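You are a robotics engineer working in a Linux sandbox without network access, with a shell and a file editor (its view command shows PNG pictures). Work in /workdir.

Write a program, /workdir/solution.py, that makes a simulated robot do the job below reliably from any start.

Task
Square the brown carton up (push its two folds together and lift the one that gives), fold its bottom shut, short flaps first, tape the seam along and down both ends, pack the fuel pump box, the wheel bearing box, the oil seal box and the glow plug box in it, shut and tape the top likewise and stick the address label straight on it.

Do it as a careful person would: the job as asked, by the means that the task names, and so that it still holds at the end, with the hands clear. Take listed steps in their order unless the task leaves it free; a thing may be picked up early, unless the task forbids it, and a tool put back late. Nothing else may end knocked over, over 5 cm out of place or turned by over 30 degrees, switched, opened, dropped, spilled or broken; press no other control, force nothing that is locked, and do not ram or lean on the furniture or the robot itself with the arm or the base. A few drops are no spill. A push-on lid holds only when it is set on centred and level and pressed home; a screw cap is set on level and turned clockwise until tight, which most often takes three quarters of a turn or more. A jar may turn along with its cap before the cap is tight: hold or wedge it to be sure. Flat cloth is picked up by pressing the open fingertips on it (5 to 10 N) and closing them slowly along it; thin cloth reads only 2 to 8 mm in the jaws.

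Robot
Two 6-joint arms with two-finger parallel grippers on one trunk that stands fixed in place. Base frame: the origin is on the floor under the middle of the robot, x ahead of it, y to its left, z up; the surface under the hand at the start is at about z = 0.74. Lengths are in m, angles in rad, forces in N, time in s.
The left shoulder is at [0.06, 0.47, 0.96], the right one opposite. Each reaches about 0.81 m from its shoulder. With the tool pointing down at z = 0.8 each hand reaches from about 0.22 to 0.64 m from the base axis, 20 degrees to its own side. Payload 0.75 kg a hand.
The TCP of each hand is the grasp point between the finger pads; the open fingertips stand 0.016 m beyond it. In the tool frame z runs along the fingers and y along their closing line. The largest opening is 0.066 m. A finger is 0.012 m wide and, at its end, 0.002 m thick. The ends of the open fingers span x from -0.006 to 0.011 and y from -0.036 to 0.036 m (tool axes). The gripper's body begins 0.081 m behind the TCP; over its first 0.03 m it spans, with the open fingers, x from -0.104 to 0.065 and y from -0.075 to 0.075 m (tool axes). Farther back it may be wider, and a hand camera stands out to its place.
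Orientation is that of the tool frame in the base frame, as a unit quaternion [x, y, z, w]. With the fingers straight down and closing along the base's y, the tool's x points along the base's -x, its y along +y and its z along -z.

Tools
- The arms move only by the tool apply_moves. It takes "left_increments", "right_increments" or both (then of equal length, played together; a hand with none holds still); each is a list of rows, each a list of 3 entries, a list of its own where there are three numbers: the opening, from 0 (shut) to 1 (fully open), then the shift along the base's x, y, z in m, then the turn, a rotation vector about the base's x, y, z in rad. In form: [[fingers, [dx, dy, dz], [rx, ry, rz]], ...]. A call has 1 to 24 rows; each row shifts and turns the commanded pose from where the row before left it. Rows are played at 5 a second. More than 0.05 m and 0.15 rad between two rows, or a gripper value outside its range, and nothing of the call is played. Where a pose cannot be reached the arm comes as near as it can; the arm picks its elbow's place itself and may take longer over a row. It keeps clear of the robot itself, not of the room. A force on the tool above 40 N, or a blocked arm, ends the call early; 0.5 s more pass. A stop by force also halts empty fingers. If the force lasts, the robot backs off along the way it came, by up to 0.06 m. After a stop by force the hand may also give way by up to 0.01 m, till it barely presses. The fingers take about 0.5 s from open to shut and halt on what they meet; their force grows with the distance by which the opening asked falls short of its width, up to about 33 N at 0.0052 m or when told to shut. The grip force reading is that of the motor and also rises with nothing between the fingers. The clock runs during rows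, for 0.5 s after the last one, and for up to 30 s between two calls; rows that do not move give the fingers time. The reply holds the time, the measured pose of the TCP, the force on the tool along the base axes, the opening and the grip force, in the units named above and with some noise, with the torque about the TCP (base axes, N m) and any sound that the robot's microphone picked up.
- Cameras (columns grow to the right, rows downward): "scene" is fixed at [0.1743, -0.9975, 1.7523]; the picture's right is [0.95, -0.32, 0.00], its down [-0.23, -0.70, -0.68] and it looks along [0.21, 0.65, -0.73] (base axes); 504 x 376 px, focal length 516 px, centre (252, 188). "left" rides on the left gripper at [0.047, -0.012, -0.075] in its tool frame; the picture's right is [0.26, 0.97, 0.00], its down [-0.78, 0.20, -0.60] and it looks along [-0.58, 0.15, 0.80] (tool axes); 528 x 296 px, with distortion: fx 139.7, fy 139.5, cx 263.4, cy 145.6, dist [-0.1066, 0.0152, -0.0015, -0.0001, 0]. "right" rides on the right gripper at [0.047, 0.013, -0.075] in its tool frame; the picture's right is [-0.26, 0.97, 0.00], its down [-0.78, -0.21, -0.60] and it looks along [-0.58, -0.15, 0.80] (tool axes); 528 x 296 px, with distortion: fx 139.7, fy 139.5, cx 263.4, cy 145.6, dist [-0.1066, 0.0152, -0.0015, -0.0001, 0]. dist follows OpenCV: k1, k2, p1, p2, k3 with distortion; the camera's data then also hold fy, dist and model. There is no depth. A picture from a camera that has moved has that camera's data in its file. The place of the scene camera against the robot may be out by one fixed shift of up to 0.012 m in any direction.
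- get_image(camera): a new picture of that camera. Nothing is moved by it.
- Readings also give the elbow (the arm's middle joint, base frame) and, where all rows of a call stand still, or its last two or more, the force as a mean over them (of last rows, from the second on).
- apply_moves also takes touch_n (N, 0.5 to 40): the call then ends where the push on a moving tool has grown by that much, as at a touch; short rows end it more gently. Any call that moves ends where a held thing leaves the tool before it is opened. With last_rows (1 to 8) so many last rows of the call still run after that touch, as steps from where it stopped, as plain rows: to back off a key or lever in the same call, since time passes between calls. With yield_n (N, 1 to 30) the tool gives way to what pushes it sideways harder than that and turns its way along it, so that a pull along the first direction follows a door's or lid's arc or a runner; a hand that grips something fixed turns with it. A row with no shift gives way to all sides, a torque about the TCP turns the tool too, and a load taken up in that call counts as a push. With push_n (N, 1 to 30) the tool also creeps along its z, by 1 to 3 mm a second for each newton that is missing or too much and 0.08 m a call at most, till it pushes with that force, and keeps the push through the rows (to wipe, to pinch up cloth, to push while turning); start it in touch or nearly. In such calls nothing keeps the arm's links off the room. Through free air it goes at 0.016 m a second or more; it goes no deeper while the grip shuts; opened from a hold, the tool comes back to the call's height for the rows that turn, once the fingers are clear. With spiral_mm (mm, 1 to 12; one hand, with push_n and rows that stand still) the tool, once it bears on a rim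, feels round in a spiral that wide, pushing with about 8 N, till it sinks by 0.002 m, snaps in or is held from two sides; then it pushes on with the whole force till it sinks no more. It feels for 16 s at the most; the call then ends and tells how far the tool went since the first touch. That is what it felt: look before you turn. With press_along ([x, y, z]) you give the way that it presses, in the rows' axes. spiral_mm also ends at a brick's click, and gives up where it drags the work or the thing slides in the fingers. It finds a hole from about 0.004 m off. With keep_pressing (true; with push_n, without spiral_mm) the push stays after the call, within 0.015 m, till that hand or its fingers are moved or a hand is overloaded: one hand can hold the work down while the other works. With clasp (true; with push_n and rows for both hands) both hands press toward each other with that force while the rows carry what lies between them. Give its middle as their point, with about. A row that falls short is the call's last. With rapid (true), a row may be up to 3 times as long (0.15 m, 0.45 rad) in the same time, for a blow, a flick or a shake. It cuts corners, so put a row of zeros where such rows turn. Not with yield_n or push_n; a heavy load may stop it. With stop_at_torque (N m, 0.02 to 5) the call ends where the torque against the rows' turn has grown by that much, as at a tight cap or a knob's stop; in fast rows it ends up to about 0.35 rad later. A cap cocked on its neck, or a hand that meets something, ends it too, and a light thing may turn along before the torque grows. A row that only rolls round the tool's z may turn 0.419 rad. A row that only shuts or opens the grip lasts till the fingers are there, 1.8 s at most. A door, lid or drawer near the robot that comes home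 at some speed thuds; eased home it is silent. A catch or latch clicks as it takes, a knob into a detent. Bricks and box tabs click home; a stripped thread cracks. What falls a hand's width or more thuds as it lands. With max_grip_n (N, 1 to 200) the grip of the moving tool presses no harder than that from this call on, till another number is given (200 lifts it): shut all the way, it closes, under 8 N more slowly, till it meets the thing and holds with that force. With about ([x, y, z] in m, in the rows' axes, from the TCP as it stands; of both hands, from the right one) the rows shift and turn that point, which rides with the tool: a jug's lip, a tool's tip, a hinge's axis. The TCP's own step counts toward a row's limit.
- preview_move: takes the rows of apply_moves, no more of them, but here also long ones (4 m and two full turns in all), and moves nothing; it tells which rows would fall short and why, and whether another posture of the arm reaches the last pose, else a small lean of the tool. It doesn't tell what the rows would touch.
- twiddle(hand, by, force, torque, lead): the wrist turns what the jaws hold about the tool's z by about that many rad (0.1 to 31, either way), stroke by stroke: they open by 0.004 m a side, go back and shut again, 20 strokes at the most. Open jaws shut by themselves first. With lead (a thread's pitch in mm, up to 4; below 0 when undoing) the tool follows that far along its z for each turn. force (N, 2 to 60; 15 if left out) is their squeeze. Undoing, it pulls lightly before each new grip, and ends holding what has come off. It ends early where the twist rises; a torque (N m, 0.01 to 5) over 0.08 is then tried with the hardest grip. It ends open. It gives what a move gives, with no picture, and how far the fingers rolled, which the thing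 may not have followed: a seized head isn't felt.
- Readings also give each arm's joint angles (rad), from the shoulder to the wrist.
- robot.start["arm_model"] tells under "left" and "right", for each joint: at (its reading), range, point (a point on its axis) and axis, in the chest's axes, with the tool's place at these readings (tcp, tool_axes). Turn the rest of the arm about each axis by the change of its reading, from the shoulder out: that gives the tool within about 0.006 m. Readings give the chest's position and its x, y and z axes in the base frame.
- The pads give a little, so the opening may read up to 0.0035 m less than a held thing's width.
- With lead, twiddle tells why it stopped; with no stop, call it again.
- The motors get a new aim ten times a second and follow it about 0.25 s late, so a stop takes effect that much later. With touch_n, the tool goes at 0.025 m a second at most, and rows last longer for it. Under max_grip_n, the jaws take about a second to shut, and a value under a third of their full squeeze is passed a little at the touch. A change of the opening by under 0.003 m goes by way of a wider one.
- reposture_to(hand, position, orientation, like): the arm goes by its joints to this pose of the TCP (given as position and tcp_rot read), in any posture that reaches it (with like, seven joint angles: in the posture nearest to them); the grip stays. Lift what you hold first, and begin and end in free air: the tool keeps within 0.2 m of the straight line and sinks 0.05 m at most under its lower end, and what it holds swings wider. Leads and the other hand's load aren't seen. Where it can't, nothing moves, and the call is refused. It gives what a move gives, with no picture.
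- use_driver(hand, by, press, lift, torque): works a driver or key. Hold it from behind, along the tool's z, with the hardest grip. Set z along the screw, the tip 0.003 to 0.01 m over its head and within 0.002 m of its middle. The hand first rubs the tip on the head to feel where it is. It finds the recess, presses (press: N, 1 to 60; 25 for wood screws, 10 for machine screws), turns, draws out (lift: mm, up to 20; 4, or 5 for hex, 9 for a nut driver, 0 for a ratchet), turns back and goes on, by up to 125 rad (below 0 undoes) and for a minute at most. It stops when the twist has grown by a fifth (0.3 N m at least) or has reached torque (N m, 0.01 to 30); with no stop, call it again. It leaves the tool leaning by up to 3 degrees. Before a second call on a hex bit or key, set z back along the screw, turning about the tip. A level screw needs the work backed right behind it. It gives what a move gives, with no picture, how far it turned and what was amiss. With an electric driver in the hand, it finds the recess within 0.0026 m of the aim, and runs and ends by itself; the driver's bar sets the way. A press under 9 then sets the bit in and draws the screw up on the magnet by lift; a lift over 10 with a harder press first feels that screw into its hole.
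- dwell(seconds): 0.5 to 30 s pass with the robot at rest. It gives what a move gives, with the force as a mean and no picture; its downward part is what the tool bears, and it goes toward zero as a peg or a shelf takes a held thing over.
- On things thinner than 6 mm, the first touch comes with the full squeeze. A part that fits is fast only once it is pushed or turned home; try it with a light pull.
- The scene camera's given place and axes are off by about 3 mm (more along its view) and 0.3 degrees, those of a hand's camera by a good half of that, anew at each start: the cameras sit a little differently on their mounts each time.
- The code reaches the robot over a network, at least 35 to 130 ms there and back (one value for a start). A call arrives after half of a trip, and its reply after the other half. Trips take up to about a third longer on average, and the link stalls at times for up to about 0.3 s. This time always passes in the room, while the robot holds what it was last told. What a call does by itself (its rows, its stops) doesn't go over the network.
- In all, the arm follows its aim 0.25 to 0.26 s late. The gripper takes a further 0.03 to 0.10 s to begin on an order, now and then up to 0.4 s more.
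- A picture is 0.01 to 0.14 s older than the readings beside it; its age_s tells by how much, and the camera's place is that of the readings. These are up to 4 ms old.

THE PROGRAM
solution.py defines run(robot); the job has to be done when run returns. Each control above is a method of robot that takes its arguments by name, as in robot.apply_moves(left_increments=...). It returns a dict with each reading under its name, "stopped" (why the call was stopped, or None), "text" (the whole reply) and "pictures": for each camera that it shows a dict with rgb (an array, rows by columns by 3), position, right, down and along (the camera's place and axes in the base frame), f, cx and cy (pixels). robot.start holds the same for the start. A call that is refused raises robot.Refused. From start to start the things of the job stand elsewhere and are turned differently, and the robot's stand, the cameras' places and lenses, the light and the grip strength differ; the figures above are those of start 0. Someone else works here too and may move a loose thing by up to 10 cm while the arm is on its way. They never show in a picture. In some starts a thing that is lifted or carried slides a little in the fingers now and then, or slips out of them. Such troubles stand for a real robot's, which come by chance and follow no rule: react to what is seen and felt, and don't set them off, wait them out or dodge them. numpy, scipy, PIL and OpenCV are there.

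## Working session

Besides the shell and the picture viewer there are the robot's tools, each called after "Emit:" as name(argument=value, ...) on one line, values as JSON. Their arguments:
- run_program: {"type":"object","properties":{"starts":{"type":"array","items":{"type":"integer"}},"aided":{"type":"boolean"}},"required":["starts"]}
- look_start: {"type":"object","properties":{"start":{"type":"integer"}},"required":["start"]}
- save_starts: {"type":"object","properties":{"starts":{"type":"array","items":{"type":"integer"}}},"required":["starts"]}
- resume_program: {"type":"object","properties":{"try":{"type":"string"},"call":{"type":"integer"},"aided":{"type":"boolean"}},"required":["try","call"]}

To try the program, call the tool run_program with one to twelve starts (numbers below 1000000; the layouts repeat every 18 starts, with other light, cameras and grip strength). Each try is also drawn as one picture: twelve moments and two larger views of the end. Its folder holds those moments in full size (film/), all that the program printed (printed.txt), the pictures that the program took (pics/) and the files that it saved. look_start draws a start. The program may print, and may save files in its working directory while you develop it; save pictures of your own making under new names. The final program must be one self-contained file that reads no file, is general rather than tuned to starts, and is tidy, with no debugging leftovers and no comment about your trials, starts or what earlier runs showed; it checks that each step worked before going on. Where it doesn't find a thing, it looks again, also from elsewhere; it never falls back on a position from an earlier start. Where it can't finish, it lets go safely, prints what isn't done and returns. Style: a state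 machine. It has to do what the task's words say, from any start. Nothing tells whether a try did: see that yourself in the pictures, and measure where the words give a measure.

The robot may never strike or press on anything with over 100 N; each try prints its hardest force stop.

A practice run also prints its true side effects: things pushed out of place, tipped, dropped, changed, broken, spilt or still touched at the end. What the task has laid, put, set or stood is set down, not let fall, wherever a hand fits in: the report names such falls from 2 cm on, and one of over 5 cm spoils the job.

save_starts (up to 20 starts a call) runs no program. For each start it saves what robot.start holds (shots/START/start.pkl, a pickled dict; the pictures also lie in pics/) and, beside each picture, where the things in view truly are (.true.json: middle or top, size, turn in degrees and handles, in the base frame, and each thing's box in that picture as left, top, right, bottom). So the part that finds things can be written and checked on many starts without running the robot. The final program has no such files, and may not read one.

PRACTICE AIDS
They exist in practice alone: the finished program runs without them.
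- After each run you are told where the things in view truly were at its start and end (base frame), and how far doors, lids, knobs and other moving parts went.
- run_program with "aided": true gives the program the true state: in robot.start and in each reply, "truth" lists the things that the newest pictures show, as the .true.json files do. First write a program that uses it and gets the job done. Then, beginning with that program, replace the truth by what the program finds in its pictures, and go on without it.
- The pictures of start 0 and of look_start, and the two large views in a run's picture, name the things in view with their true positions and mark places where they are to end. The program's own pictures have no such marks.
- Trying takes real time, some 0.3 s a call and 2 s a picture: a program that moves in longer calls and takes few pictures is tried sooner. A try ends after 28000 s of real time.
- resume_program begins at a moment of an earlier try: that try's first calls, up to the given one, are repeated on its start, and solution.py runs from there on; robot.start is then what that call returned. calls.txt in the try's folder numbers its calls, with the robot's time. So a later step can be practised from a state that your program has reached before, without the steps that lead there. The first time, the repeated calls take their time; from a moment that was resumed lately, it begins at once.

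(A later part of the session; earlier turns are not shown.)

```bash
cd /workdir && cat runs/113_start131/printed.txt; cat src/67_recover.py | grep -v '#DEV$'
```

```text
tape: the roller does not bear on the carton's wall
put_gun_back: a move was cut short (stopped in row 12 (right hand): the held thing left the tool; the commanded pose is now the measured one)
put_gun_back: a move was cut short (stopped in row 1 (right hand): the held thing left the tool; the commanded pose is now the measured one)
    # -------- when a step fails

    def recover(self):
        """Frees the hands, finds out where things are now and names the step to go on with."""
        right = self.right
        if self.failed == "lift" and right.width > 0.0006:
            self.lower(right)
        for arm in self.rig.arms:
            arm.back_off()
        if len(right.cargo) and self.gun in self.in_hand and not self.gun.side:
            self.park(self.left)
            return "put_gun_back"
        if len(right.cargo) and self.carton and self.carton.hanging:
            if self.failed == "square_up":
                right.travel(SHOWN)
            self.carton.base, self.carton.x[:6] = right.frame @ PINCH, 0
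            return self.failed
        if len(self.left.cargo) and self.failed == "lay_label" and self.visits["lay_label"] % 2:
            return "lay_label"
        for arm in self.rig.arms:
            if len(arm.cargo):
                self.lower(arm)
            self.park(arm)
        if self.failed == "survey":
            return "survey"
        if not self.carton or self.carton.hanging and self.failed != "stand_up":
            self.carton = None
            self.search(self.flat)
            return "lay_out"
        shots = list(self.roam())
        self.find_carton(shots)
        for box in self.boxes:
            if box in self.in_hand:
                self.find_fallen(box, shots)
            elif box not in self.packed:
                locate(box, shots, self.standing(box))
        step = self.find_gun(shots) if self.failed in SEALING else RESUME.get(self.failed, self.failed)
        shift, swing = difference(self.carton.frame(), pose(self.station, yawed(COURSE)))
        shoved = norm(shift * FLAT) > 0.03 or norm(swing) > rad(8)
        if shoved and step not in RESCUES and self.visits["fetch_carton"] < 4:
            return "fetch_carton"
        return "spread" if step == "turn_over" and self.upright else step

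    def fetch_carton(self):
        self.carry(0.0 if self.upright else 0.025, over=False)
        return "recover"

    def find_gun(self, shots):
        """Names the step that brings the gun nearer to its place, or else the one with which the sealing goes on."""
        gun, home = self.gun, self.gun_home()
        self.in_hand.discard(gun)
        gun.found = locate_fallen(gun, shots, self.standing(gun), [(place(self.carton.frame()) + Z * TOP, 0.12)])
        shift, swing = difference(home, gun.frame())
        if not gun.found or norm(shift) > 0.025 or norm(swing) > rad(15):
            step = {0: "fetch_gun", 180: "turn_gun"}.get(gun.side, "tip_gun")
            if gun.found and self.visits[step] < 8:
                self.borrowed = home
                return step
            if self.seams == 2:
                print("Not done: put the tape gun back")
            elif gun.side or not gun.found:
                raise Trouble("the tape gun does not lie ready")
        return "check_tape" if self.seams > self.upright else "fold_long"

    def fetch_gun(self):
        if self.gun_grip()[0] < LEEWAY:
            return "slide_gun"
        return "put_gun_back" if self.lift_gun() else "fetch_gun"

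    def slide_gun(self):
        """Draws a gun that lies too awkwardly for the other steps toward its place, by its tail."""
        gun, arm, room, home = self.gun, self.right, self.room(self.gun), self.gun_home()
        tail, spine = apply(gun.rest, Gun.TAIL), apply(inv(gun.footing()), gun.spine())
        corner = vec(self.edge - 0.03, place(home)[1] - 0.2)     # it stays ahead and to the left of this

        def trail(way):
            """The gun's footings while its tail is drawn this way and its roll swings in behind."""
            footings = [gun.footing()]
            for _ in range(6):
                swing = spin(np.cross(way / 6, footings[-1][:3, 0]) / 0.17)
                footings.append(shifted(turned(footings[-1], swing, apply(footings[-1], tail)), way / 6))
            return footings

        def astray(way):
            return norm(apply(trail(way)[-1], spine[:3]) - apply(home, spine[:3]))

        def free(way):
            spines = [apply(footing, spine) for footing in trail(way)]
            gaps = [min(room(points).min(), (points[:, :2] - corner).min()) for points in spines]
            return gun.floor == BENCH and min(gaps) > min(gaps[0] - 0.002, 0.04)

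        rating = arm.ease(None, 0.05)
        grips = [pose(tail * FLAT + Z * 0.033, spin(X * rad(lean)) @ leaning(0, tilt, roll))
                 for lean, tilt, roll in product((0, 15, -15, 30, -30), (20, 0, 40, -20, -35), (180, 0))]
        grips = [grip for grip in grips if rating(gun.footing() @ grip) > 0.15]
        ways = [heading(gun.x[2] + turn) * length for turn, length in product(range(75, 286, 15), (0.06, 0.12, 0.2))]
        ways = [way for way in sorted(ways, key=astray) if astray(way) < astray(np.zeros(3)) and free(way)]
        for way, grip in product(ways, grips):
            if arm.posture_for([footing @ grip for footing in trail(way)], 1)[1] > 1:
                break
        else:
            raise Trouble("no way to draw the tape gun nearer")
        arm.grip = 0.75
        arm.travel(raised(gun.footing() @ grip, 0.07), *(footing @ grip for footing in trail(way)), wrist=1)
        if not self.still_there(gun, "right", "scene"):
            return "slide_gun"
        arm.straddle(gun.footing() @ grip, 0.04, "the tape gun's handle")
        try:
            arm.squeeze(8)
            arm.fingers(0.0)
            arm.move(*(footing @ grip for footing in trail(way)[1:]), speed=0.05)
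        finally:
            arm.squeeze(200)
        arm.release(0.75)
        gun.put(trail(way)[-1])
        return "recover"

    def find_carton(self, shots):
        """Looks for the carton where it was and all round there; the last picture is the scene camera's."""
        carton, others = self.carton, self.standing(self.carton)
        if carton.hanging:
            frame, carton.hanging = carton.frame(), False
            carton.put(pose(place(frame) * FLAT + Z * (BENCH + HINGES[LEFT] + FLAP), yawed(azimuth(frame[:3, 0]))))
        frame, shape, trials = carton.frame(), carton.x[6:].copy(), []
        guesses = [carton.flaps[UPPER].copy()]
        if self.failed in SEALING and self.seams <= self.upright or self.failed == "check_tape":
            guesses += [np.minimum(guesses[0], SPRUNG), SPRUNG]

        def suppose(frame, flaps):
            carton.x[6:], carton.flaps[UPPER] = shape, flaps
            carton.put(frame)

        def sighting(shift, flaps):
            suppose(shifted(frame, shift), flaps)
            carton.believe(np.r_[FLAT * 0.04, Z * 15, np.zeros(9)])
            fit([carton], shots[-1:], [carton], (30, 14, 8), others)
            return Evidence([carton], shots, [], 5, others).quality(), carton.frame()

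        for flaps in guesses:
            _, sighted = max((sighting(shift, flaps) for shift in level(patch(0.3, 0.3, count=5), 0)), key=first)
            for start in (frame, sighted):
                suppose(start, flaps)
                with suppress(Trouble):
                    self.follow(shots, shift=0.025, turn=10, corner=2, flaps=15)
                    self.follow(shots, corner=1.5, flaps=6)
                trials.append((carton.quality, carton.frame(), carton.x[6:].copy()))
        quality, found, form = max(trials, key=first)
        if quality < 0.33:
            suppose(frame, guesses[0])
            raise Trouble("the carton is not in sight")
        carton.x[6:] = form
        self.move_carton(frame, found)

    def tip_gun(self):
        """Rolls a gun that has landed on its edge over to a side where there is room, to its proper one if it can."""
        gun, arm = self.gun, self.right

        def rolling(sense, tilt, roll):
            start = pose(apply(gun.frame(), Gun.HANDLE) + Z * 0.005, leaning(gun.x[2], tilt, roll))
            end = raised(turned(start, spin(heading(gun.x[2]) * rad(-55 * sense)), place(start)), 0.021)
            return [raised(start, 0.12), start, raised(start, 0.015), end, end @ pose(Z * -0.06)]

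        def ease(how):
            return min(arm.posture_for(rolling(*how), 1)[1], 1.15)

        proper, room = np.sign(gun.side), self.room(gun)
        for gap, sense in product((0.02, -0.01), (proper, -proper)):
            bed = apply(gun.footing(), level(patch(0.2, 0.1, (0.07, 0.065 * sense), 8), 0.03))
            how = max(product([sense], (10, 20, 30, 0), (0, 180)), key=ease)
            if room(bed).min() > gap and bed[:, 0].min() > self.edge + gap and ease(how) > 1:
                break
        else:
            return "slide_gun"
        arm.grip = 0.85
        arm.travel(*rolling(*how), wrist=1)
        if not self.still_there(gun, "right", "scene"):
            return "tip_gun"
        arm.straddle(rolling(*how)[1], 0.04, "the tape gun's handle")
        self.grasp_gun()
        arm.move(*rolling(*how)[2:4], speed=0.05)
        arm.release(1.0)
        arm.move(rolling(*how)[4], speed=0.04)
        return "recover"

    def turn_gun(self):
        """Lifts an upturned gun by its tail, loosely so that it swivels, and lays it down the other way round."""
        gun, arm, tail, length = self.gun, self.right, Gun.TAIL, 0.28

        def arc(frame, roll, *leans):
            """The hand's frames while the gun rests on its nose: for each, the gun's and the hand's tilt."""
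            course = unit(frame[:3, 0] * FLAT)
            return [pose(apply(frame, tail) + (course * (1 - np.sin(rad(lean))) + Z * np.cos(rad(lean))) * length,
                         leaning(azimuth(course), tilt, roll)) for lean, tilt in leans]

        def lifting(roll, tilt):
            way = arc(gun.frame(), roll, *product((90, 70, 50, 35), [tilt]))
            return [raised(way[0], 0.1), *way, raised(way[-1], 0.1)]

        def laying(roll, tilt):
            way = arc(self.gun_home(), 180 - roll, (15, 50), (30, 50), (45, 45), (60, 40), (75, 35), (89, 30))
            return [raised(arc(self.gun_home(), 180 - roll, (35, tilt))[0], 0.1), raised(way[0], 0.03), *way]

        def ease(how):
            return min(1.15, *(arm.posture_for(way, 1)[1] for way in (lifting(*how), laying(*how))))

        how, arm.grip = max(product((0, 180), (15, 0)), key=ease), 0.75
        if ease(how) < LEEWAY:
            return "slide_gun"
        arm.travel(*lifting(*how), wrist=1)
        if not self.still_there(gun, "right", "scene"):
            return "turn_gun"
        arm.straddle(lifting(*how)[1], 0.04, "the tape gun's handle")
        self.grasp_gun()
        try:
            arm.squeeze(8)
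            arm.loads["gun"] = (-Z * 2.5, np.zeros(3))
            arm.move(*lifting(*how)[2:], speed=0.06)
            arm.take([place(arm.frame) - Z * 0.12, place(arm.frame) - Z * 0.22], 0.07)
            arm.travel(*laying(*how))
            arm.move(*laying(*how)[1:3], speed=0.05)
            arm.move(*laying(*how)[3:], speed=0.05)
        finally:
            arm.squeeze(200)
        arm.release(0.75)
        return "recover"

    def lower(self, arm):
        """Sets down what a hand holds on whatever is under it, and lets go."""
        with suppress(Trouble):
            arm.feel(-Z, 0.35, force=4, step=0.005)
        arm.release(min(arm.width / OPENING + 0.3, 1.0))
        arm.back_off()

    def give_up(self):
        for arm in self.rig.arms:
            with suppress(Trouble):
                arm.back_off()
                if len(arm.cargo):
                    self.lower(arm)
                self.park(arm)
        steps = {"square the carton up": self.carton and not self.carton.hanging,
                 "fold and tape its bottom": self.seams > 0,
                 **{f"pack the {box.name}": box in self.packed for box in self.boxes},
                 "fold and tape its top": self.seams > 1, "stick the label straight on it": False,
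                 "put the tape gun back": norm(place(self.gun_home()) - place(self.gun.frame())) < 0.025}
        print("Not done:", ", ".join(step for step, done in steps.items() if not done))
        return "done"

    def advance(self, state):
        """Runs one state and names the next."""
        self.visits[state] += 1
        if self.visits[state] > VISITS.get(state, 10):
            return "give_up"
        try:
            return getattr(self, state)()
        except Trouble as trouble:
            print(f"{state}: {trouble}")
            self.failed = self.failed if state in RESCUES else state
            return "recover"


def run(robot):
    job, state = Job(robot), "survey"
    while state != "done":
        state = job.advance(state)
```

Emit:
run_program(starts=[136,137,138,139,140,141,142,143,144,145,146,147], aided=false)

```text
start 136: the program ran to its end; ended at 1214 s after 836 calls; force stops 0; side effects: none; picture: runs/116_start136/film.png
truly, at the start (base frame, m): fuel pump box middle [0.47, 0.12, 0.76], turned 12.0 degrees; brown carton inside top [0.49, -0.197, 0.818], turned -83.0 degrees; wheel bearing box middle [0.358, -0.015, 0.752], turned -20.0 degrees; oil seal box middle [0.456, 0.023, 0.756], turned 52.0 degrees; glow plug box middle [0.332, 0.099, 0.754], turned 115.0 degrees; address label middle [0.583, 0.069, 0.815], turned -75.0 degrees; label feeder middle [0.608, 0.075, 0.777], turned -75.0 degrees; brown carton left bottom flap middle [0.446, -0.167, 0.748], turned to 0.0 degrees (shut 90.0, open 0.0); brown carton front bottom flap middle [0.446, -0.203, 0.742], turned to 0.0 degrees (shut 90.0, open 0.0); brown carton left wall middle [0.53, -0.157, 0.748], turned to 2.0 degrees (shut 90.0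, open 0.0); brown carton back bottom flap middle [0.465, -0.351, 0.751], turned to 0.0 degrees (shut 90.0, open 0.0); brown carton right bottom flap middle [0.473, -0.386, 0.744], turned to -0.0 degrees (shut 90.0, open 0.0); brown carton left top flap middle [0.614, -0.146, 0.748], turned to 0.0 degrees (shut 90.0, open 0.0); brown carton back wall middle [0.553, -0.34, 0.751], turned to 178.0 degrees (shut 90.0, open 0.0)
truly, at the end (base frame, m): brown carton middle [0.425, -0.153, 0.792], turned -31.0 degrees; address label middle [0.405, -0.201, 0.845], turned -122.0 degrees; brown carton right top flap middle [0.45, -0.26, 0.839], turned to 89.7 degrees (shut 90.0, open 0.0); brown carton back top flap middle [0.371, -0.255, 0.843], turned to 90.0 degrees (shut 90.0, open 0.0); brown carton front top flap middle [0.405, -0.186, 0.843], turned to 90.1 degrees (shut 90.0, open 0.0); brown carton right wall middle [0.484, -0.278, 0.792], turned to 87.5 degrees (shut 90.0, open 0.0); brown carton back wall middle [0.351, -0.288, 0.792], turned to 92.5 degrees (shut 90.0, open 0.0); brown carton left top flap middle [0.326, -0.181, 0.839], turned to 89.7 degrees (shut 90.0, open 0.0); brown carton left wall middle [0.292, -0.163, 0.792], turned to 87.5 degrees (shut 90.0, open 0.0); brown carton front bottom flap middle [0.405, -0.186, 0.742], turned to 90.0 degrees (shut 90.0, open 0.0); red tape gun middle [0.514, -0.572, 0.769], turned -2.0 degrees; label feeder middle [0.608, 0.075, 0.777], turned -75.0 degrees; leaflet middle [0.796, -0.375, 0.873], turned -87.0 degrees
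truly, parts that move: brown carton left bottom flap turns from 90 (shut) to 0 (open) degrees: 0 at the start, 0 to 115.1 on the way, 89.7 at the end; brown carton front bottom flap turns from 90 (shut) to 0 (open) degrees: 0 at the start, -5.8 to 90.3 on the way, 90 at the end; brown carton left wall turns from 90 (shut) to 0 (open) degrees: 2 at the start, 2 to 135 on the way, 87.5 at the end; brown carton back bottom flap turns from 90 (shut) to 0 (open) degrees: 0 at the start, -28.7 to 90.3 on the way, 90 at the end; brown carton right bottom flap turns from 90 (shut) to 0 (open) degrees: -0 at the start, -0 to 111.1 on the way, 89.7 at the end; brown carton left top flap turns from 90 (shut) to 0 (open) degrees: 0 at the start, -1.1 to 110.6 on the way, 89.7 at the end; brown carton back wall turns from 90 (shut) to 0 (open) degrees: 178 at the start, 45 to 178 on the way, 92.5 at the end; brown carton right wall turns from 90 (shut) to 0 (open) degrees: 2 at the start, 2 to 135 on the way, 87.5 at the end

start 137: the program ran to its end; ended at 2776 s after 1616 calls; force stops 0; side effects: none; picture: runs/116_start137/film.png
truly, at the start (base frame, m): brown carton middle [0.425, -0.127, 0.742], turned -90.0 degrees; fuel pump box middle [0.316, 0.161, 0.76], turned -22.0 degrees; brown carton inside top [0.38, -0.127, 0.818], turned -90.0 degrees; wheel bearing box middle [0.316, 0.049, 0.752], turned 42.0 degrees; oil seal box middle [0.459, 0.092, 0.756], turned 54.0 degrees; glow plug box middle [0.412, 0.264, 0.754], turned -177.0 degrees; address label middle [0.56, 0.133, 0.815], turned -90.0 degrees; brown carton front bottom flap middle [0.336, -0.127, 0.742], turned to 0.0 degrees (shut 90.0, open 0.0); brown carton back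 bottom flap middle [0.336, -0.277, 0.751], turned to 0.0 degrees (shut 90.0, open 0.0); label feeder middle [0.586, 0.133, 0.777], turned -90.0 degrees; brown carton back wall middle [0.425, -0.277, 0.751], turned to 178.0 degrees (shut 90.0, open 0.0); brown carton left bottom flap middle [0.34, -0.092, 0.748], turned to 0.0 degrees (shut 90.0, open 0.0); brown carton left wall middle [0.425, -0.092, 0.748], turned to 2.0 degrees (shut 90.0, open 0.0); brown carton right bottom flap middle [0.34, -0.312, 0.744], turned to -0.0 degrees (shut 90.0, open 0.0); brown carton right wall middle [0.425, -0.312, 0.744], turned to 2.0 degrees (shut 90.0, open 0.0); brown carton front top flap middle [0.514, -0.127, 0.742], turned to 0.0 degrees (shut 90.0, open 0.0)
truly, at the end (base frame, m): brown carton middle [0.437, -0.052, 0.866], turned 132.0 degrees; fuel pump box middle [0.316, 0.161, 0.76], turned -22.0 degrees; brown carton inside top [0.38, -0.104, 0.911], turned 132.0 degrees; wheel bearing box middle [0.316, 0.049, 0.752], turned 42.0 degrees; oil seal box middle [0.459, 0.092, 0.756], turned 54.0 degrees; glow plug box middle [0.412, 0.264, 0.754], turned -177.0 degrees; address label middle [0.56, 0.133, 0.815], turned -90.0 degrees; brown carton right wall middle [0.303, -0.02, 0.866], turned to 87.7 degrees (shut 90.0, open 0.0); brown carton right bottom flap middle [0.327, -0.049, 0.914], turned to 88.7 degrees (shut 90.0, open 0.0); brown carton front bottom flap middle [0.414, -0.073, 0.94], turned to 53.1 degrees (shut 90.0, open 0.0); label feeder middle [0.586, 0.133, 0.777], turned -90.0 degrees; brown carton right top flap middle [0.303, -0.02, 0.782], turned to 0.3 degrees (shut 90.0, open 0.0); folded blue t-shirt middle [0.459, -0.897, 0.769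], turned -89.0 degrees; brown carton back bottom flap middle [0.342, -0.131, 0.94], turned to 52.9 degrees (shut 90.0, open 0.0); brown carton front top flap middle [0.436, -0.053, 0.778], turned to 1.7 degrees (shut 90.0, open 0.0); folded blue t-shirt middle [0.476, -0.892, 0.749], turned -91.0 degrees
truly, parts that move: brown carton front bottom flap turns from 90 (shut) to 0 (open) degrees: 0 at the start, -5 to 90.4 on the way, 53.1 at the end; brown carton back bottom flap turns from 90 (shut) to 0 (open) degrees: 0 at the start, -25 to 90.3 on the way, 52.9 at the end; brown carton back wall turns from 90 (shut) to 0 (open) degrees: 178 at the start, 45 to 178 on the way, 92.3 at the end; brown carton left bottom flap turns from 90 (shut) to 0 (open) degrees: 0 at the start, 0 to 120.5 on the way, 88.7 at the end; brown carton left wall turns from 90 (shut) to 0 (open) degrees: 2 at the start, 2 to 135 on the way, 87.7 at the end; brown carton right bottom flap turns from 90 (shut) to 0 (open) degrees: -0 at the start, -0 to 112.4 on the way, 88.7 at the end; brown carton right wall turns from 90 (shut) to 0 (open) degrees: 2 at the start, 2 to 135 on the way, 87.7 at the end; brown carton front top flap turns from 90 (shut) to 0 (open) degrees: 0 at the start, -2.8 to 2.3 on the way, 1.7 at the end
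tape: a move was cut short (stopped in row 20 (right hand): the held thing left the tool; the commanded pose is now the measured one)
slide_gun: no way to draw the tape gun nearer
slide_gun: no way to draw the tape gun nearer
slide_gun: no way to draw the tape gun nearer
slide_gun: no way to draw the tape gun nearer
slide_gun: no way to draw the tape gun nearer
slide_gun: no way to draw the tape gun nearer
slide_gun: no way to draw the tape gun nearer
slide_gun: no way to draw the tape gun nearer
take_gun: the right arm does not reach [ 0.73 -0.55  0.87]
take_gun: the right arm does not reach [ 0.73 -0.55  0.87]
take_gun: the right arm does not reach [ 0.73 -0.55  0.87]
take_gun: the right arm does not reach [ 0.73 -0.55  0.87]
take_gun: the right arm does not reach [ 0.73 -0.55  0.87]
take_gun: the right arm does not reach [ 0.73 -0.55  0.87]
take_gun: the right arm does not reach [ 0.73 -0.55  0.87]
take_gun: the right arm does not reach [ 0.73 -0.55  0.87]
take_gun: the right arm does not reach [ 0.74 -0.55  0.87]
Not done: fold and tape its bottom, pack the fuel pump box, pack the wheel bearing box, pack the oil seal box, pack the glow plug box, fold and tape its top, stick the label straight on it, put the tape gun back

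start 138: the program ran to its end; ended at 1351 s after 942 calls; force stops 0; side effects: none; picture: runs/116_start138/film.png
truly, at the start (base frame, m): fuel pump box middle [0.407, 0.208, 0.76], turned -153.0 degrees; brown carton inside top [0.334, -0.163, 0.818], turned -112.0 degrees; wheel bearing box middle [0.298, 0.024, 0.752], turned -158.0 degrees; oil seal box middle [0.388, 0.034, 0.756], turned -123.0 degrees; glow plug box middle [0.301, 0.192, 0.754], turned 70.0 degrees; address label middle [0.56, 0.119, 0.815], turned -70.0 degrees; brown carton back wall middle [0.319, -0.319, 0.751], turned to 178.0 degrees (shut 90.0, open 0.0); brown carton left wall middle [0.388, -0.147, 0.748], turned to 2.0 degrees (shut 90.0, open 0.0); brown carton front bottom flap middle [0.293, -0.146, 0.742], turned to 0.0 degrees (shut 90.0, open 0.0); brown carton back bottom flap middle [0.237, -0.286, 0.751], turned to 0.0 degrees (shut 90.0, open 0.0); brown carton left bottom flap middle [0.309, -0.115, 0.748], turned to 0.0 degrees (shut 90.0, open 0.0); brown carton front top flap middle [0.458, -0.213, 0.742], turned to 0.0 degrees (shut 90.0, open 0.0); brown carton back top flap middle [0.402, -0.352, 0.751], turned to 0.0 degrees (shut 90.0, open 0.0); brown carton left top flap middle [0.467, -0.178, 0.748], turned to 0.0 degrees (shut 90.0, open 0.0); label feeder middle [0.585, 0.128, 0.777], turned -70.0 degrees; leaflet middle [0.674, -0.202, 0.873], turned -105.0 degrees
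truly, at the end (base frame, m): address label middle [0.368, -0.165, 0.845], turned -121.0 degrees; red tape gun middle [0.457, -0.519, 0.769], turned 5.0 degrees; label feeder middle [0.585, 0.128, 0.777], turned -70.0 degrees; folded blue t-shirt middle [0.409, -0.897, 0.769], turned -89.0 degrees; folded blue t-shirt middle [0.426, -0.892, 0.749], turned -91.0 degrees; brown carton back wall middle [0.318, -0.255, 0.792], turned to 92.6 degrees (shut 90.0, open 0.0); brown carton back top flap middle [0.338, -0.222, 0.843], turned to 90.1 degrees (shut 90.0, open 0.0)
truly, parts that move: brown carton back wall turns from 90 (shut) to 0 (open) degrees: 178 at the start, 45 to 178 on the way, 92.6 at the end; brown carton left wall turns from 90 (shut) to 0 (open) degrees: 2 at the start, 2 to 135 on the way, 87.4 at the end; brown carton front bottom flap turns from 90 (shut) to 0 (open) degrees: 0 at the start, -6.1 to 90.4 on the way, 90 at the end; brown carton back bottom flap turns from 90 (shut) to 0 (open) degrees: 0 at the start, -26.3 to 90.3 on the way, 90 at the end; brown carton left bottom flap turns from 90 (shut) to 0 (open) degrees: 0 at the start, 0 to 111.7 on the way, 89.7 at the end; brown carton front top flap turns from 90 (shut) to 0 (open) degrees: 0 at the start, -35.2 to 90.4 on the way, 90.2 at the end; brown carton back top flap turns from 90 (shut) to 0 (open) degrees: 0 at the start, -46.2 to 90.3 on the way, 90.1 at the end; brown carton left top flap turns from 90 (shut) to 0 (open) degrees: 0 at the start, -1.3 to 110.7 on the way, 89.9 at the end
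take_flap: the right hand missed the flap

start 139: the program ran to its end; ended at 1256 s after 862 calls; force stops 0; side effects: none; picture: runs/116_start139/film.png
truly, at the start (base frame, m): fuel pump box middle [0.505, 0.169, 0.76], turned -177.0 degrees; brown carton inside top [0.43, -0.127, 0.818], turned -90.0 degrees; wheel bearing box middle [0.499, 0.244, 0.752], turned -80.0 degrees; oil seal box middle [0.547, 0.025, 0.756], turned 79.0 degrees; glow plug box middle [0.346, 0.204, 0.754], turned 92.0 degrees; address label middle [0.61, 0.133, 0.815], turned -90.0 degrees; brown carton left bottom flap middle [0.39, -0.092, 0.748], turned to 0.0 degrees (shut 90.0, open 0.0); brown carton front bottom flap middle [0.386, -0.127, 0.742], turned to 0.0 degrees (shut 90.0, open 0.0); label feeder middle [0.636, 0.133, 0.777], turned -90.0 degrees; brown carton back bottom flap middle [0.386, -0.277, 0.751], turned to 0.0 degrees (shut 90.0, open 0.0); brown carton left wall middle [0.475, -0.092, 0.748], turned to 2.0 degrees (shut 90.0, open 0.0); brown carton right bottom flap middle [0.39, -0.312, 0.744], turned to -0.0 degrees (shut 90.0, open 0.0); brown carton back wall middle [0.475, -0.277, 0.751], turned to 178.0 degrees (shut 90.0, open 0.0); brown carton left top flap middle [0.56, -0.092, 0.748], turned to 0.0 degrees (shut 90.0, open 0.0); brown carton right wall middle [0.475, -0.312, 0.744], turned to 2.0 degrees (shut 90.0, open 0.0); brown carton front top flap middle [0.564, -0.127, 0.742], turned to 0.0 degrees (shut 90.0, open 0.0)
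truly, at the end (base frame, m): brown carton middle [0.444, -0.132, 0.792], turned -30.0 degrees; address label middle [0.419, -0.181, 0.845], turned -120.0 degrees; red tape gun middle [0.525, -0.548, 0.769], turned 9.0 degrees; label feeder middle [0.636, 0.133, 0.777], turned -90.0 degrees; brown carton back wall middle [0.373, -0.268, 0.792], turned to 92.4 degrees (shut 90.0, open 0.0); folded blue t-shirt middle [0.509, -0.897, 0.769], turned -89.0 degrees; brown carton back top flap middle [0.392, -0.235, 0.843], turned to 89.9 degrees (shut 90.0, open 0.0); folded blue t-shirt middle [0.526, -0.892, 0.749], turned -91.0 degrees
truly, parts that move: brown carton left bottom flap turns from 90 (shut) to 0 (open) degrees: 0 at the start, 0 to 124.6 on the way, 89.7 at the end; brown carton front bottom flap turns from 90 (shut) to 0 (open) degrees: 0 at the start, -6.2 to 90.3 on the way, 90 at the end; brown carton back bottom flap turns from 90 (shut) to 0 (open) degrees: 0 at the start, -27.2 to 90.3 on the way, 90 at the end; brown carton left wall turns from 90 (shut) to 0 (open) degrees: 2 at the start, 2 to 135 on the way, 87.6 at the end; brown carton right bottom flap turns from 90 (shut) to 0 (open) degrees: -0 at the start, -0 to 111.6 on the way, 89.7 at the end; brown carton back wall turns from 90 (shut) to 0 (open) degrees: 178 at the start, 45 to 178 on the way, 92.4 at the end; brown carton left top flap turns from 90 (shut) to 0 (open) degrees: 0 at the start, -0.9 to 110.7 on the way, 89.7 at the end; brown carton right wall turns from 90 (shut) to 0 (open) degrees: 2 at the start, 2 to 135 on the way, 87.6 at the end

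start 140: the program ran to its end; ended at 1199 s after 865 calls; force stops 0; side effects: none; picture: runs/116_start140/film.png
truly, at the start (base frame, m): brown carton middle [0.349, -0.112, 0.742], turned -74.0 degrees; fuel pump box middle [0.413, 0.239, 0.76], turned -115.0 degrees; brown carton inside top [0.306, -0.124, 0.818], turned -74.0 degrees; wheel bearing box middle [0.344, 0.093, 0.752], turned -66.0 degrees; oil seal box middle [0.446, 0.082, 0.756], turned 154.0 degrees; glow plug box middle [0.298, 0.206, 0.754], turned 70.0 degrees; address label middle [0.553, 0.129, 0.815], turned -65.0 degrees; brown carton back wall middle [0.389, -0.256, 0.751], turned to 178.0 degrees (shut 90.0, open 0.0); brown carton back bottom flap middle [0.304, -0.28, 0.751], turned to 0.0 degrees (shut 90.0, open 0.0); brown carton back top flap middle [0.475, -0.232, 0.751], turned to 0.0 degrees (shut 90.0, open 0.0); brown carton left wall middle [0.339, -0.078, 0.748], turned to 2.0 degrees (shut 90.0, open 0.0); brown carton front bottom flap middle [0.263, -0.136, 0.742], turned to 0.0 degrees (shut 90.0, open 0.0); brown carton front top flap middle [0.435, -0.088, 0.742], turned to 0.0 degrees (shut 90.0, open 0.0); brown carton left bottom flap middle [0.258, -0.101, 0.748], turned to 0.0 degrees (shut 90.0, open 0.0); label feeder middle [0.576, 0.139, 0.777], turned -65.0 degrees; brown carton left top flap middle [0.421, -0.055, 0.748], turned to 0.0 degrees (shut 90.0, open 0.0)
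truly, at the end (base frame, m): brown carton middle [0.409, -0.125, 0.792], turned -25.0 degrees; address label middle [0.393, -0.176, 0.845], turned -115.0 degrees; brown carton back top flap middle [0.366, -0.232, 0.843], turned to 90.1 degrees (shut 90.0, open 0.0); brown carton front top flap middle [0.393, -0.159, 0.843], turned to 90.2 degrees (shut 90.0, open 0.0); brown carton left top flap middle [0.313, -0.164, 0.839], turned to 89.9 degrees (shut 90.0, open 0.0); brown carton back wall middle [0.35, -0.267, 0.792], turned to 92.5 degrees (shut 90.0, open 0.0); brown carton left wall middle [0.278, -0.149, 0.792], turned to 87.5 degrees (shut 90.0, open 0.0); red tape gun middle [0.456, -0.483, 0.769], turned 7.0 degrees; leaflet middle [0.754, -0.221, 0.873], turned -81.0 degrees
truly, parts that move: brown carton back wall turns from 90 (shut) to 0 (open) degrees: 178 at the start, 45 to 178 on the way, 92.5 at the end; brown carton back bottom flap turns from 90 (shut) to 0 (open) degrees: 0 at the start, -28.7 to 90.3 on the way, 90 at the end; brown carton back top flap turns from 90 (shut) to 0 (open) degrees: 0 at the start, -45.9 to 90.3 on the way, 90.1 at the end; brown carton left wall turns from 90 (shut) to 0 (open) degrees: 2 at the start, 2 to 135 on the way, 87.5 at the end; brown carton front bottom flap turns from 90 (shut) to 0 (open) degrees: 0 at the start, -6.1 to 90.4 on the way, 90 at the end; brown carton front top flap turns from 90 (shut) to 0 (open) degrees: 0 at the start, -35.7 to 90.4 on the way, 90.2 at the end; brown carton left bottom flap turns from 90 (shut) to 0 (open) degrees: 0 at the start, 0 to 115.2 on the way, 89.7 at the end; brown carton left top flap turns from 90 (shut) to 0 (open) degrees: 0 at the start, -1.1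 to 110.6 on the way, 89.9 at the end

start 141: the program ran to its end; ended at 1225 s after 849 calls; force stops 0; side effects: none; picture: runs/116_start141/film.png
truly, at the start (base frame, m): fuel pump box middle [0.398, 0.248, 0.76], turned 63.0 degrees; brown carton inside top [0.349, -0.108, 0.818], turned -85.0 degrees; wheel bearing box middle [0.355, 0.085, 0.752], turned 81.0 degrees; oil seal box middle [0.44, 0.074, 0.756], turned -26.0 degrees; glow plug box middle [0.308, 0.261, 0.754], turned 99.0 degrees; address label middle [0.584, 0.118, 0.815], turned -98.0 degrees; brown carton back wall middle [0.406, -0.254, 0.751], turned to 178.0 degrees (shut 90.0, open 0.0); brown carton back bottom flap middle [0.317, -0.261, 0.751], turned to 0.0 degrees (shut 90.0, open 0.0); brown carton front bottom flap middle [0.305, -0.112, 0.742], turned to 0.0 degrees (shut 90.0, open 0.0); brown carton left wall middle [0.391, -0.069, 0.748], turned to 2.0 degrees (shut 90.0, open 0.0); brown carton left bottom flap middle [0.306, -0.076, 0.748], turned to 0.0 degrees (shut 90.0, open 0.0); brown carton back top flap middle [0.494, -0.247, 0.751], turned to 0.0 degrees (shut 90.0, open 0.0); brown carton front top flap middle [0.482, -0.097, 0.742], turned to 0.0 degrees (shut 90.0, open 0.0); brown carton left top flap middle [0.475, -0.063, 0.748], turned to 0.0 degrees (shut 90.0, open 0.0); label feeder middle [0.61, 0.114, 0.777], turned -98.0 degrees; leaflet middle [0.742, -0.192, 0.873], turned -79.0 degrees
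truly, at the end (base frame, m): brown carton middle [0.413, -0.124, 0.792], turned -27.0 degrees; address label middle [0.393, -0.172, 0.845], turned -117.0 degrees; brown carton back top flap middle [0.367, -0.23, 0.843], turned to 89.9 degrees (shut 90.0, open 0.0); brown carton front top flap middle [0.396, -0.158, 0.843], turned to 90.0 degrees (shut 90.0, open 0.0); brown carton left top flap middle [0.316, -0.159, 0.839], turned to 89.7 degrees (shut 90.0, open 0.0); brown carton back wall middle [0.349, -0.264, 0.792], turned to 92.5 degrees (shut 90.0, open 0.0); brown carton left wall middle [0.281, -0.143, 0.792], turned to 87.5 degrees (shut 90.0, open 0.0); red tape gun middle [0.509, -0.52, 0.769], turned 8.0 degrees; leaflet middle [0.742, -0.192, 0.873], turned -79.0 degrees
truly, parts that move: brown carton back wall turns from 90 (shut) to 0 (open) degrees: 178 at the start, 45 to 178 on the way, 92.5 at the end; brown carton back bottom flap turns from 90 (shut) to 0 (open) degrees: 0 at the start, -20.9 to 90.3 on the way, 90 at the end; brown carton front bottom flap turns from 90 (shut) to 0 (open) degrees: 0 at the start, -6 to 90.4 on the way, 90 at the end; brown carton left wall turns from 90 (shut) to 0 (open) degrees: 2 at the start, 2 to 135 on the way, 87.5 at the end; brown carton left bottom flap turns from 90 (shut) to 0 (open) degrees: 0 at the start, 0 to 113.1 on the way, 89.7 at the end; brown carton back top flap turns from 90 (shut) to 0 (open) degrees: 0 at the start, -46 to 90.3 on the way, 89.9 at the end; brown carton front top flap turns from 90 (shut) to 0 (open) degrees: 0 at the start, -35.3 to 90.4 on the way, 90 at the end; brown carton left top flap turns from 90 (shut) to 0 (open) degrees: 0 at the start, -0.9 to 110.7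 on the way, 89.7 at the end

start 142: the program ran to its end; ended at 1287 s after 861 calls; force stops 0; side effects: none; picture: runs/116_start142/film.png
truly, at the start (base frame, m): fuel pump box middle [0.494, 0.179, 0.76], turned -130.0 degrees; brown carton inside top [0.43, -0.077, 0.818], turned -90.0 degrees; wheel bearing box middle [0.329, 0.095, 0.752], turned 90.0 degrees; oil seal box middle [0.417, 0.077, 0.756], turned -160.0 degrees; glow plug box middle [0.358, 0.207, 0.754], turned -109.0 degrees; address label middle [0.61, 0.183, 0.815], turned -90.0 degrees; brown carton front bottom flap middle [0.386, -0.077, 0.742], turned to 0.0 degrees (shut 90.0, open 0.0); brown carton left bottom flap middle [0.39, -0.042, 0.748], turned to 0.0 degrees (shut 90.0, open 0.0); brown carton back bottom flap middle [0.386, -0.227, 0.751], turned to 0.0 degrees (shut 90.0, open 0.0); brown carton left wall middle [0.475, -0.042, 0.748], turned to 2.0 degrees (shut 90.0, open 0.0); brown carton back wall middle [0.475, -0.227, 0.751], turned to 178.0 degrees (shut 90.0, open 0.0); brown carton right wall middle [0.475, -0.262, 0.744], turned to 2.0 degrees (shut 90.0, open 0.0); label feeder middle [0.636, 0.183, 0.777], turned -90.0 degrees; brown carton left top flap middle [0.56, -0.042, 0.748], turned to 0.0 degrees (shut 90.0, open 0.0); brown carton front top flap middle [0.564, -0.077, 0.742], turned to 0.0 degrees (shut 90.0, open 0.0); brown carton back top flap middle [0.564, -0.227, 0.751], turned to 0.0 degrees (shut 90.0, open 0.0)
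truly, at the end (base frame, m): brown carton middle [0.44, -0.132, 0.792], turned -29.0 degrees; address label middle [0.419, -0.181, 0.845], turned -120.0 degrees; label feeder middle [0.636, 0.183, 0.777], turned -90.0 degrees; red tape gun middle [0.525, -0.488, 0.769], turned 12.0 degrees; folded blue t-shirt middle [0.509, -0.847, 0.769], turned -89.0 degrees; folded blue t-shirt middle [0.526, -0.842, 0.749], turned -91.0 degrees; brown carton back wall middle [0.37, -0.269, 0.792], turned to 92.6 degrees (shut 90.0, open 0.0); brown carton back top flap middle [0.389, -0.236, 0.843], turned to 90.0 degrees (shut 90.0, open 0.0)
truly, parts that move: brown carton front bottom flap turns from 90 (shut) to 0 (open) degrees: 0 at the start, -5.7 to 90.3 on the way, 90 at the end; brown carton left bottom flap turns from 90 (shut) to 0 (open) degrees: 0 at the start, 0 to 122.6 on the way, 89.7 at the end; brown carton back bottom flap turns from 90 (shut) to 0 (open) degrees: 0 at the start, -20.3 to 90.3 on the way, 90 at the end; brown carton left wall turns from 90 (shut) to 0 (open) degrees: 2 at the start, 2 to 135 on the way, 87.4 at the end; brown carton back wall turns from 90 (shut) to 0 (open) degrees: 178 at the start, 45 to 178 on the way, 92.6 at the end; brown carton right wall turns from 90 (shut) to 0 (open) degrees: 2 at the start, 2 to 135 on the way, 87.4 at the end; brown carton left top flap turns from 90 (shut) to 0 (open) degrees: 0 at the start, -1 to 110.7 on the way, 89.8 at the end; brown carton front top flap turns from 90 (shut) to 0 (open) degrees: 0 at the start, -36.2 to 90.4 on the way, 90.1 at the end

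start 143: the program ran to its end; ended at 2882 s after 1898 calls; force stops 0; side effects: none; picture: runs/116_start143/film.png
truly, at the start (base frame, m): brown carton middle [0.414, -0.131, 0.742], turned -59.0 degrees; fuel pump box middle [0.538, 0.199, 0.76], turned 98.0 degrees; brown carton inside top [0.376, -0.154, 0.818], turned -59.0 degrees; wheel bearing box middle [0.326, 0.071, 0.752], turned -90.0 degrees; oil seal box middle [0.414, 0.127, 0.756], turned 150.0 degrees; glow plug box middle [0.312, 0.199, 0.754], turned 93.0 degrees; address label middle [0.587, 0.053, 0.815], turned -79.0 degrees; brown carton front bottom flap middle [0.338, -0.177, 0.742], turned to 0.0 degrees (shut 90.0, open 0.0); brown carton left bottom flap middle [0.323, -0.145, 0.748], turned to 0.0 degrees (shut 90.0, open 0.0); brown carton back bottom flap middle [0.416, -0.305, 0.751], turned to 0.0 degrees (shut 90.0, open 0.0); brown carton left wall middle [0.396, -0.101, 0.748], turned to 2.0 degrees (shut 90.0, open 0.0); brown carton back wall middle [0.492, -0.259, 0.751], turned to 178.0 degrees (shut 90.0, open 0.0); brown carton left top flap middle [0.468, -0.057, 0.748], turned to 0.0 degrees (shut 90.0, open 0.0); brown carton front top flap middle [0.49, -0.085, 0.742], turned to 0.0 degrees (shut 90.0, open 0.0); brown carton back top flap middle [0.568, -0.213, 0.751], turned to 0.0 degrees (shut 90.0, open 0.0); label feeder middle [0.612, 0.058, 0.777], turned -79.0 degrees
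truly, at the end (base frame, m): brown carton middle [0.429, -0.131, 0.792], turned -35.0 degrees; address label middle [0.404, -0.176, 0.845], turned -125.0 degrees; brown carton back top flap middle [0.368, -0.229, 0.843], turned to 90.1 degrees (shut 90.0, open 0.0); brown carton front top flap middle [0.407, -0.163, 0.843], turned to 90.2 degrees (shut 90.0, open 0.0); brown carton left top flap middle [0.328, -0.152, 0.839], turned to 89.9 degrees (shut 90.0, open 0.0); brown carton back wall middle [0.346, -0.261, 0.792], turned to 92.5 degrees (shut 90.0, open 0.0); brown carton left wall middle [0.296, -0.132, 0.792], turned to 87.5 degrees (shut 90.0, open 0.0); red tape gun middle [0.579, -0.514, 0.769], turned 3.0 degrees
truly, parts that move: brown carton front bottom flap turns from 90 (shut) to 0 (open) degrees: 0 at the start, -5.3 to 90.4 on the way, 90 at the end; brown carton left bottom flap turns from 90 (shut) to 0 (open) degrees: 0 at the start, 0 to 113.4 on the way, 89.7 at the end; brown carton back bottom flap turns from 90 (shut) to 0 (open) degrees: 0 at the start, -20.7 to 90.3 on the way, 90 at the end; brown carton left wall turns from 90 (shut) to 0 (open) degrees: 2 at the start, 2 to 135 on the way, 87.5 at the end; brown carton back wall turns from 90 (shut) to 0 (open) degrees: 178 at the start, 45 to 178 on the way, 92.5 at the end; brown carton left top flap turns from 90 (shut) to 0 (open) degrees: 0 at the start, -1.1 to 110.7 on the way, 89.9 at the end; brown carton front top flap turns from 90 (shut) to 0 (open) degrees: 0 at the start, -35.2 to 90.4 on the way, 90.2 at the end; brown carton back top flap turns from 90 (shut) to 0 (open) degrees: 0 at the start, -46.1 to 90.3 on the way, 90.1 at the end
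square_up: the left hand did not get hold of the lower flap
check_tape: the carton is not where it should be
tape: a move was cut short (out of reach)
tape: the right arm does not reach [ 0.59 -0.31  0.99]
tape: a move was cut short (out of reach)
tape: the right arm does not reach [ 0.57 -0.32  0.99]

start 144: the program ran to its end; ended at 1354 s after 943 calls; force stops 0; side effects: none; picture: runs/116_start144/film.png
truly, at the start (base frame, m): fuel pump box middle [0.496, 0.192, 0.76], turned 41.0 degrees; brown carton inside top [0.406, -0.223, 0.818], turned -90.0 degrees; wheel bearing box middle [0.351, 0.012, 0.752], turned -42.0 degrees; oil seal box middle [0.542, -0.032, 0.756], turned -82.0 degrees; glow plug box middle [0.384, 0.192, 0.754], turned -143.0 degrees; address label middle [0.61, 0.083, 0.815], turned -90.0 degrees; brown carton back wall middle [0.451, -0.373, 0.751], turned to 178.0 degrees (shut 90.0, open 0.0); brown carton back top flap middle [0.539, -0.373, 0.751], turned to 0.0 degrees (shut 90.0, open 0.0); brown carton back bottom flap middle [0.362, -0.373, 0.751], turned to 0.0 degrees (shut 90.0, open 0.0); brown carton front top flap middle [0.54, -0.223, 0.742], turned to 0.0 degrees (shut 90.0, open 0.0); brown carton left wall middle [0.451, -0.188, 0.748], turned to 2.0 degrees (shut 90.0, open 0.0); brown carton front bottom flap middle [0.362, -0.223, 0.742], turned to 0.0 degrees (shut 90.0, open 0.0); brown carton left top flap middle [0.536, -0.188, 0.748], turned to 0.0 degrees (shut 90.0, open 0.0); brown carton left bottom flap middle [0.366, -0.188, 0.748], turned to 0.0 degrees (shut 90.0, open 0.0); red tape gun middle [0.514, -0.593, 0.769], turned 10.0 degrees; label feeder middle [0.636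, 0.083, 0.777], turned -90.0 degrees
truly, at the end (base frame, m): brown carton middle [0.438, -0.135, 0.792], turned -28.0 degrees; address label middle [0.421, -0.182, 0.845], turned -119.0 degrees; red tape gun middle [0.524, -0.592, 0.769], turned 10.0 degrees; label feeder middle [0.636, 0.083, 0.777], turned -90.0 degrees; brown carton back wall middle [0.372, -0.274, 0.792], turned to 92.4 degrees (shut 90.0, open 0.0); brown carton back top flap middle [0.389, -0.24, 0.843], turned to 90.0 degrees (shut 90.0, open 0.0)
truly, parts that move: brown carton back wall turns from 90 (shut) to 0 (open) degrees: 178 at the start, 45 to 178 on the way, 92.4 at the end; brown carton back top flap turns from 90 (shut) to 0 (open) degrees: 0 at the start, -46 to 90.3 on the way, 90 at the end; brown carton back bottom flap turns from 90 (shut) to 0 (open) degrees: 0 at the start, -16.1 to 90.3 on the way, 90 at the end; brown carton front top flap turns from 90 (shut) to 0 (open) degrees: 0 at the start, -34.4 to 90.4 on the way, 90 at the end; brown carton left wall turns from 90 (shut) to 0 (open) degrees: 2 at the start, 2 to 135 on the way, 87.6 at the end; brown carton front bottom flap turns from 90 (shut) to 0 (open) degrees: 0 at the start, -2.8 to 90.4 on the way, 90 at the end; brown carton left top flap turns from 90 (shut) to 0 (open) degrees: 0 at the start, -0.6 to 110.6 on the way, 89.7 at the end; brown carton left bottom flap turns from 90 (shut) to 0 (open) degrees: 0 at the start, 0 to 118.7 on the way, 89.7 at the end
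pack: a move was cut short (stopped in row 4 (left hand): the held thing left the tool; the commanded pose is now the measured one)
pack: a move was cut short (stopped in row 8 (left hand): the held thing left the tool; the commanded pose is now the measured one)

start 145: the program ran to its end; ended at 1352 s after 953 calls; force stops 0; side effects: none; picture: runs/116_start145/film.png
truly, at the start (base frame, m): fuel pump box middle [0.378, 0.225, 0.76], turned -78.0 degrees; brown carton inside top [0.38, -0.127, 0.818], turned -90.0 degrees; wheel bearing box middle [0.574, 0.017, 0.752], turned 171.0 degrees; oil seal box middle [0.428, 0.103, 0.756], turned -112.0 degrees; glow plug box middle [0.301, 0.192, 0.754], turned -104.0 degrees; address label middle [0.56, 0.133, 0.815], turned -90.0 degrees; brown carton left bottom flap middle [0.34, -0.092, 0.748], turned to 0.0 degrees (shut 90.0, open 0.0); brown carton front bottom flap middle [0.336, -0.127, 0.742], turned to 0.0 degrees (shut 90.0, open 0.0); brown carton left wall middle [0.425, -0.092, 0.748], turned to 2.0 degrees (shut 90.0, open 0.0); brown carton back bottom flap middle [0.336, -0.277, 0.751], turned to 0.0 degrees (shut 90.0, open 0.0); brown carton back wall middle [0.425, -0.277, 0.751], turned to 178.0 degrees (shut 90.0, open 0.0); brown carton left top flap middle [0.51, -0.092, 0.748], turned to 0.0 degrees (shut 90.0, open 0.0); brown carton right bottom flap middle [0.34, -0.312, 0.744], turned to -0.0 degrees (shut 90.0, open 0.0); brown carton front top flap middle [0.514, -0.127, 0.742], turned to 0.0 degrees (shut 90.0, open 0.0); brown carton right wall middle [0.425, -0.312, 0.744], turned to 2.0 degrees (shut 90.0, open 0.0); brown carton back top flap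 middle [0.514, -0.277, 0.751], turned to 0.0 degrees (shut 90.0, open 0.0)
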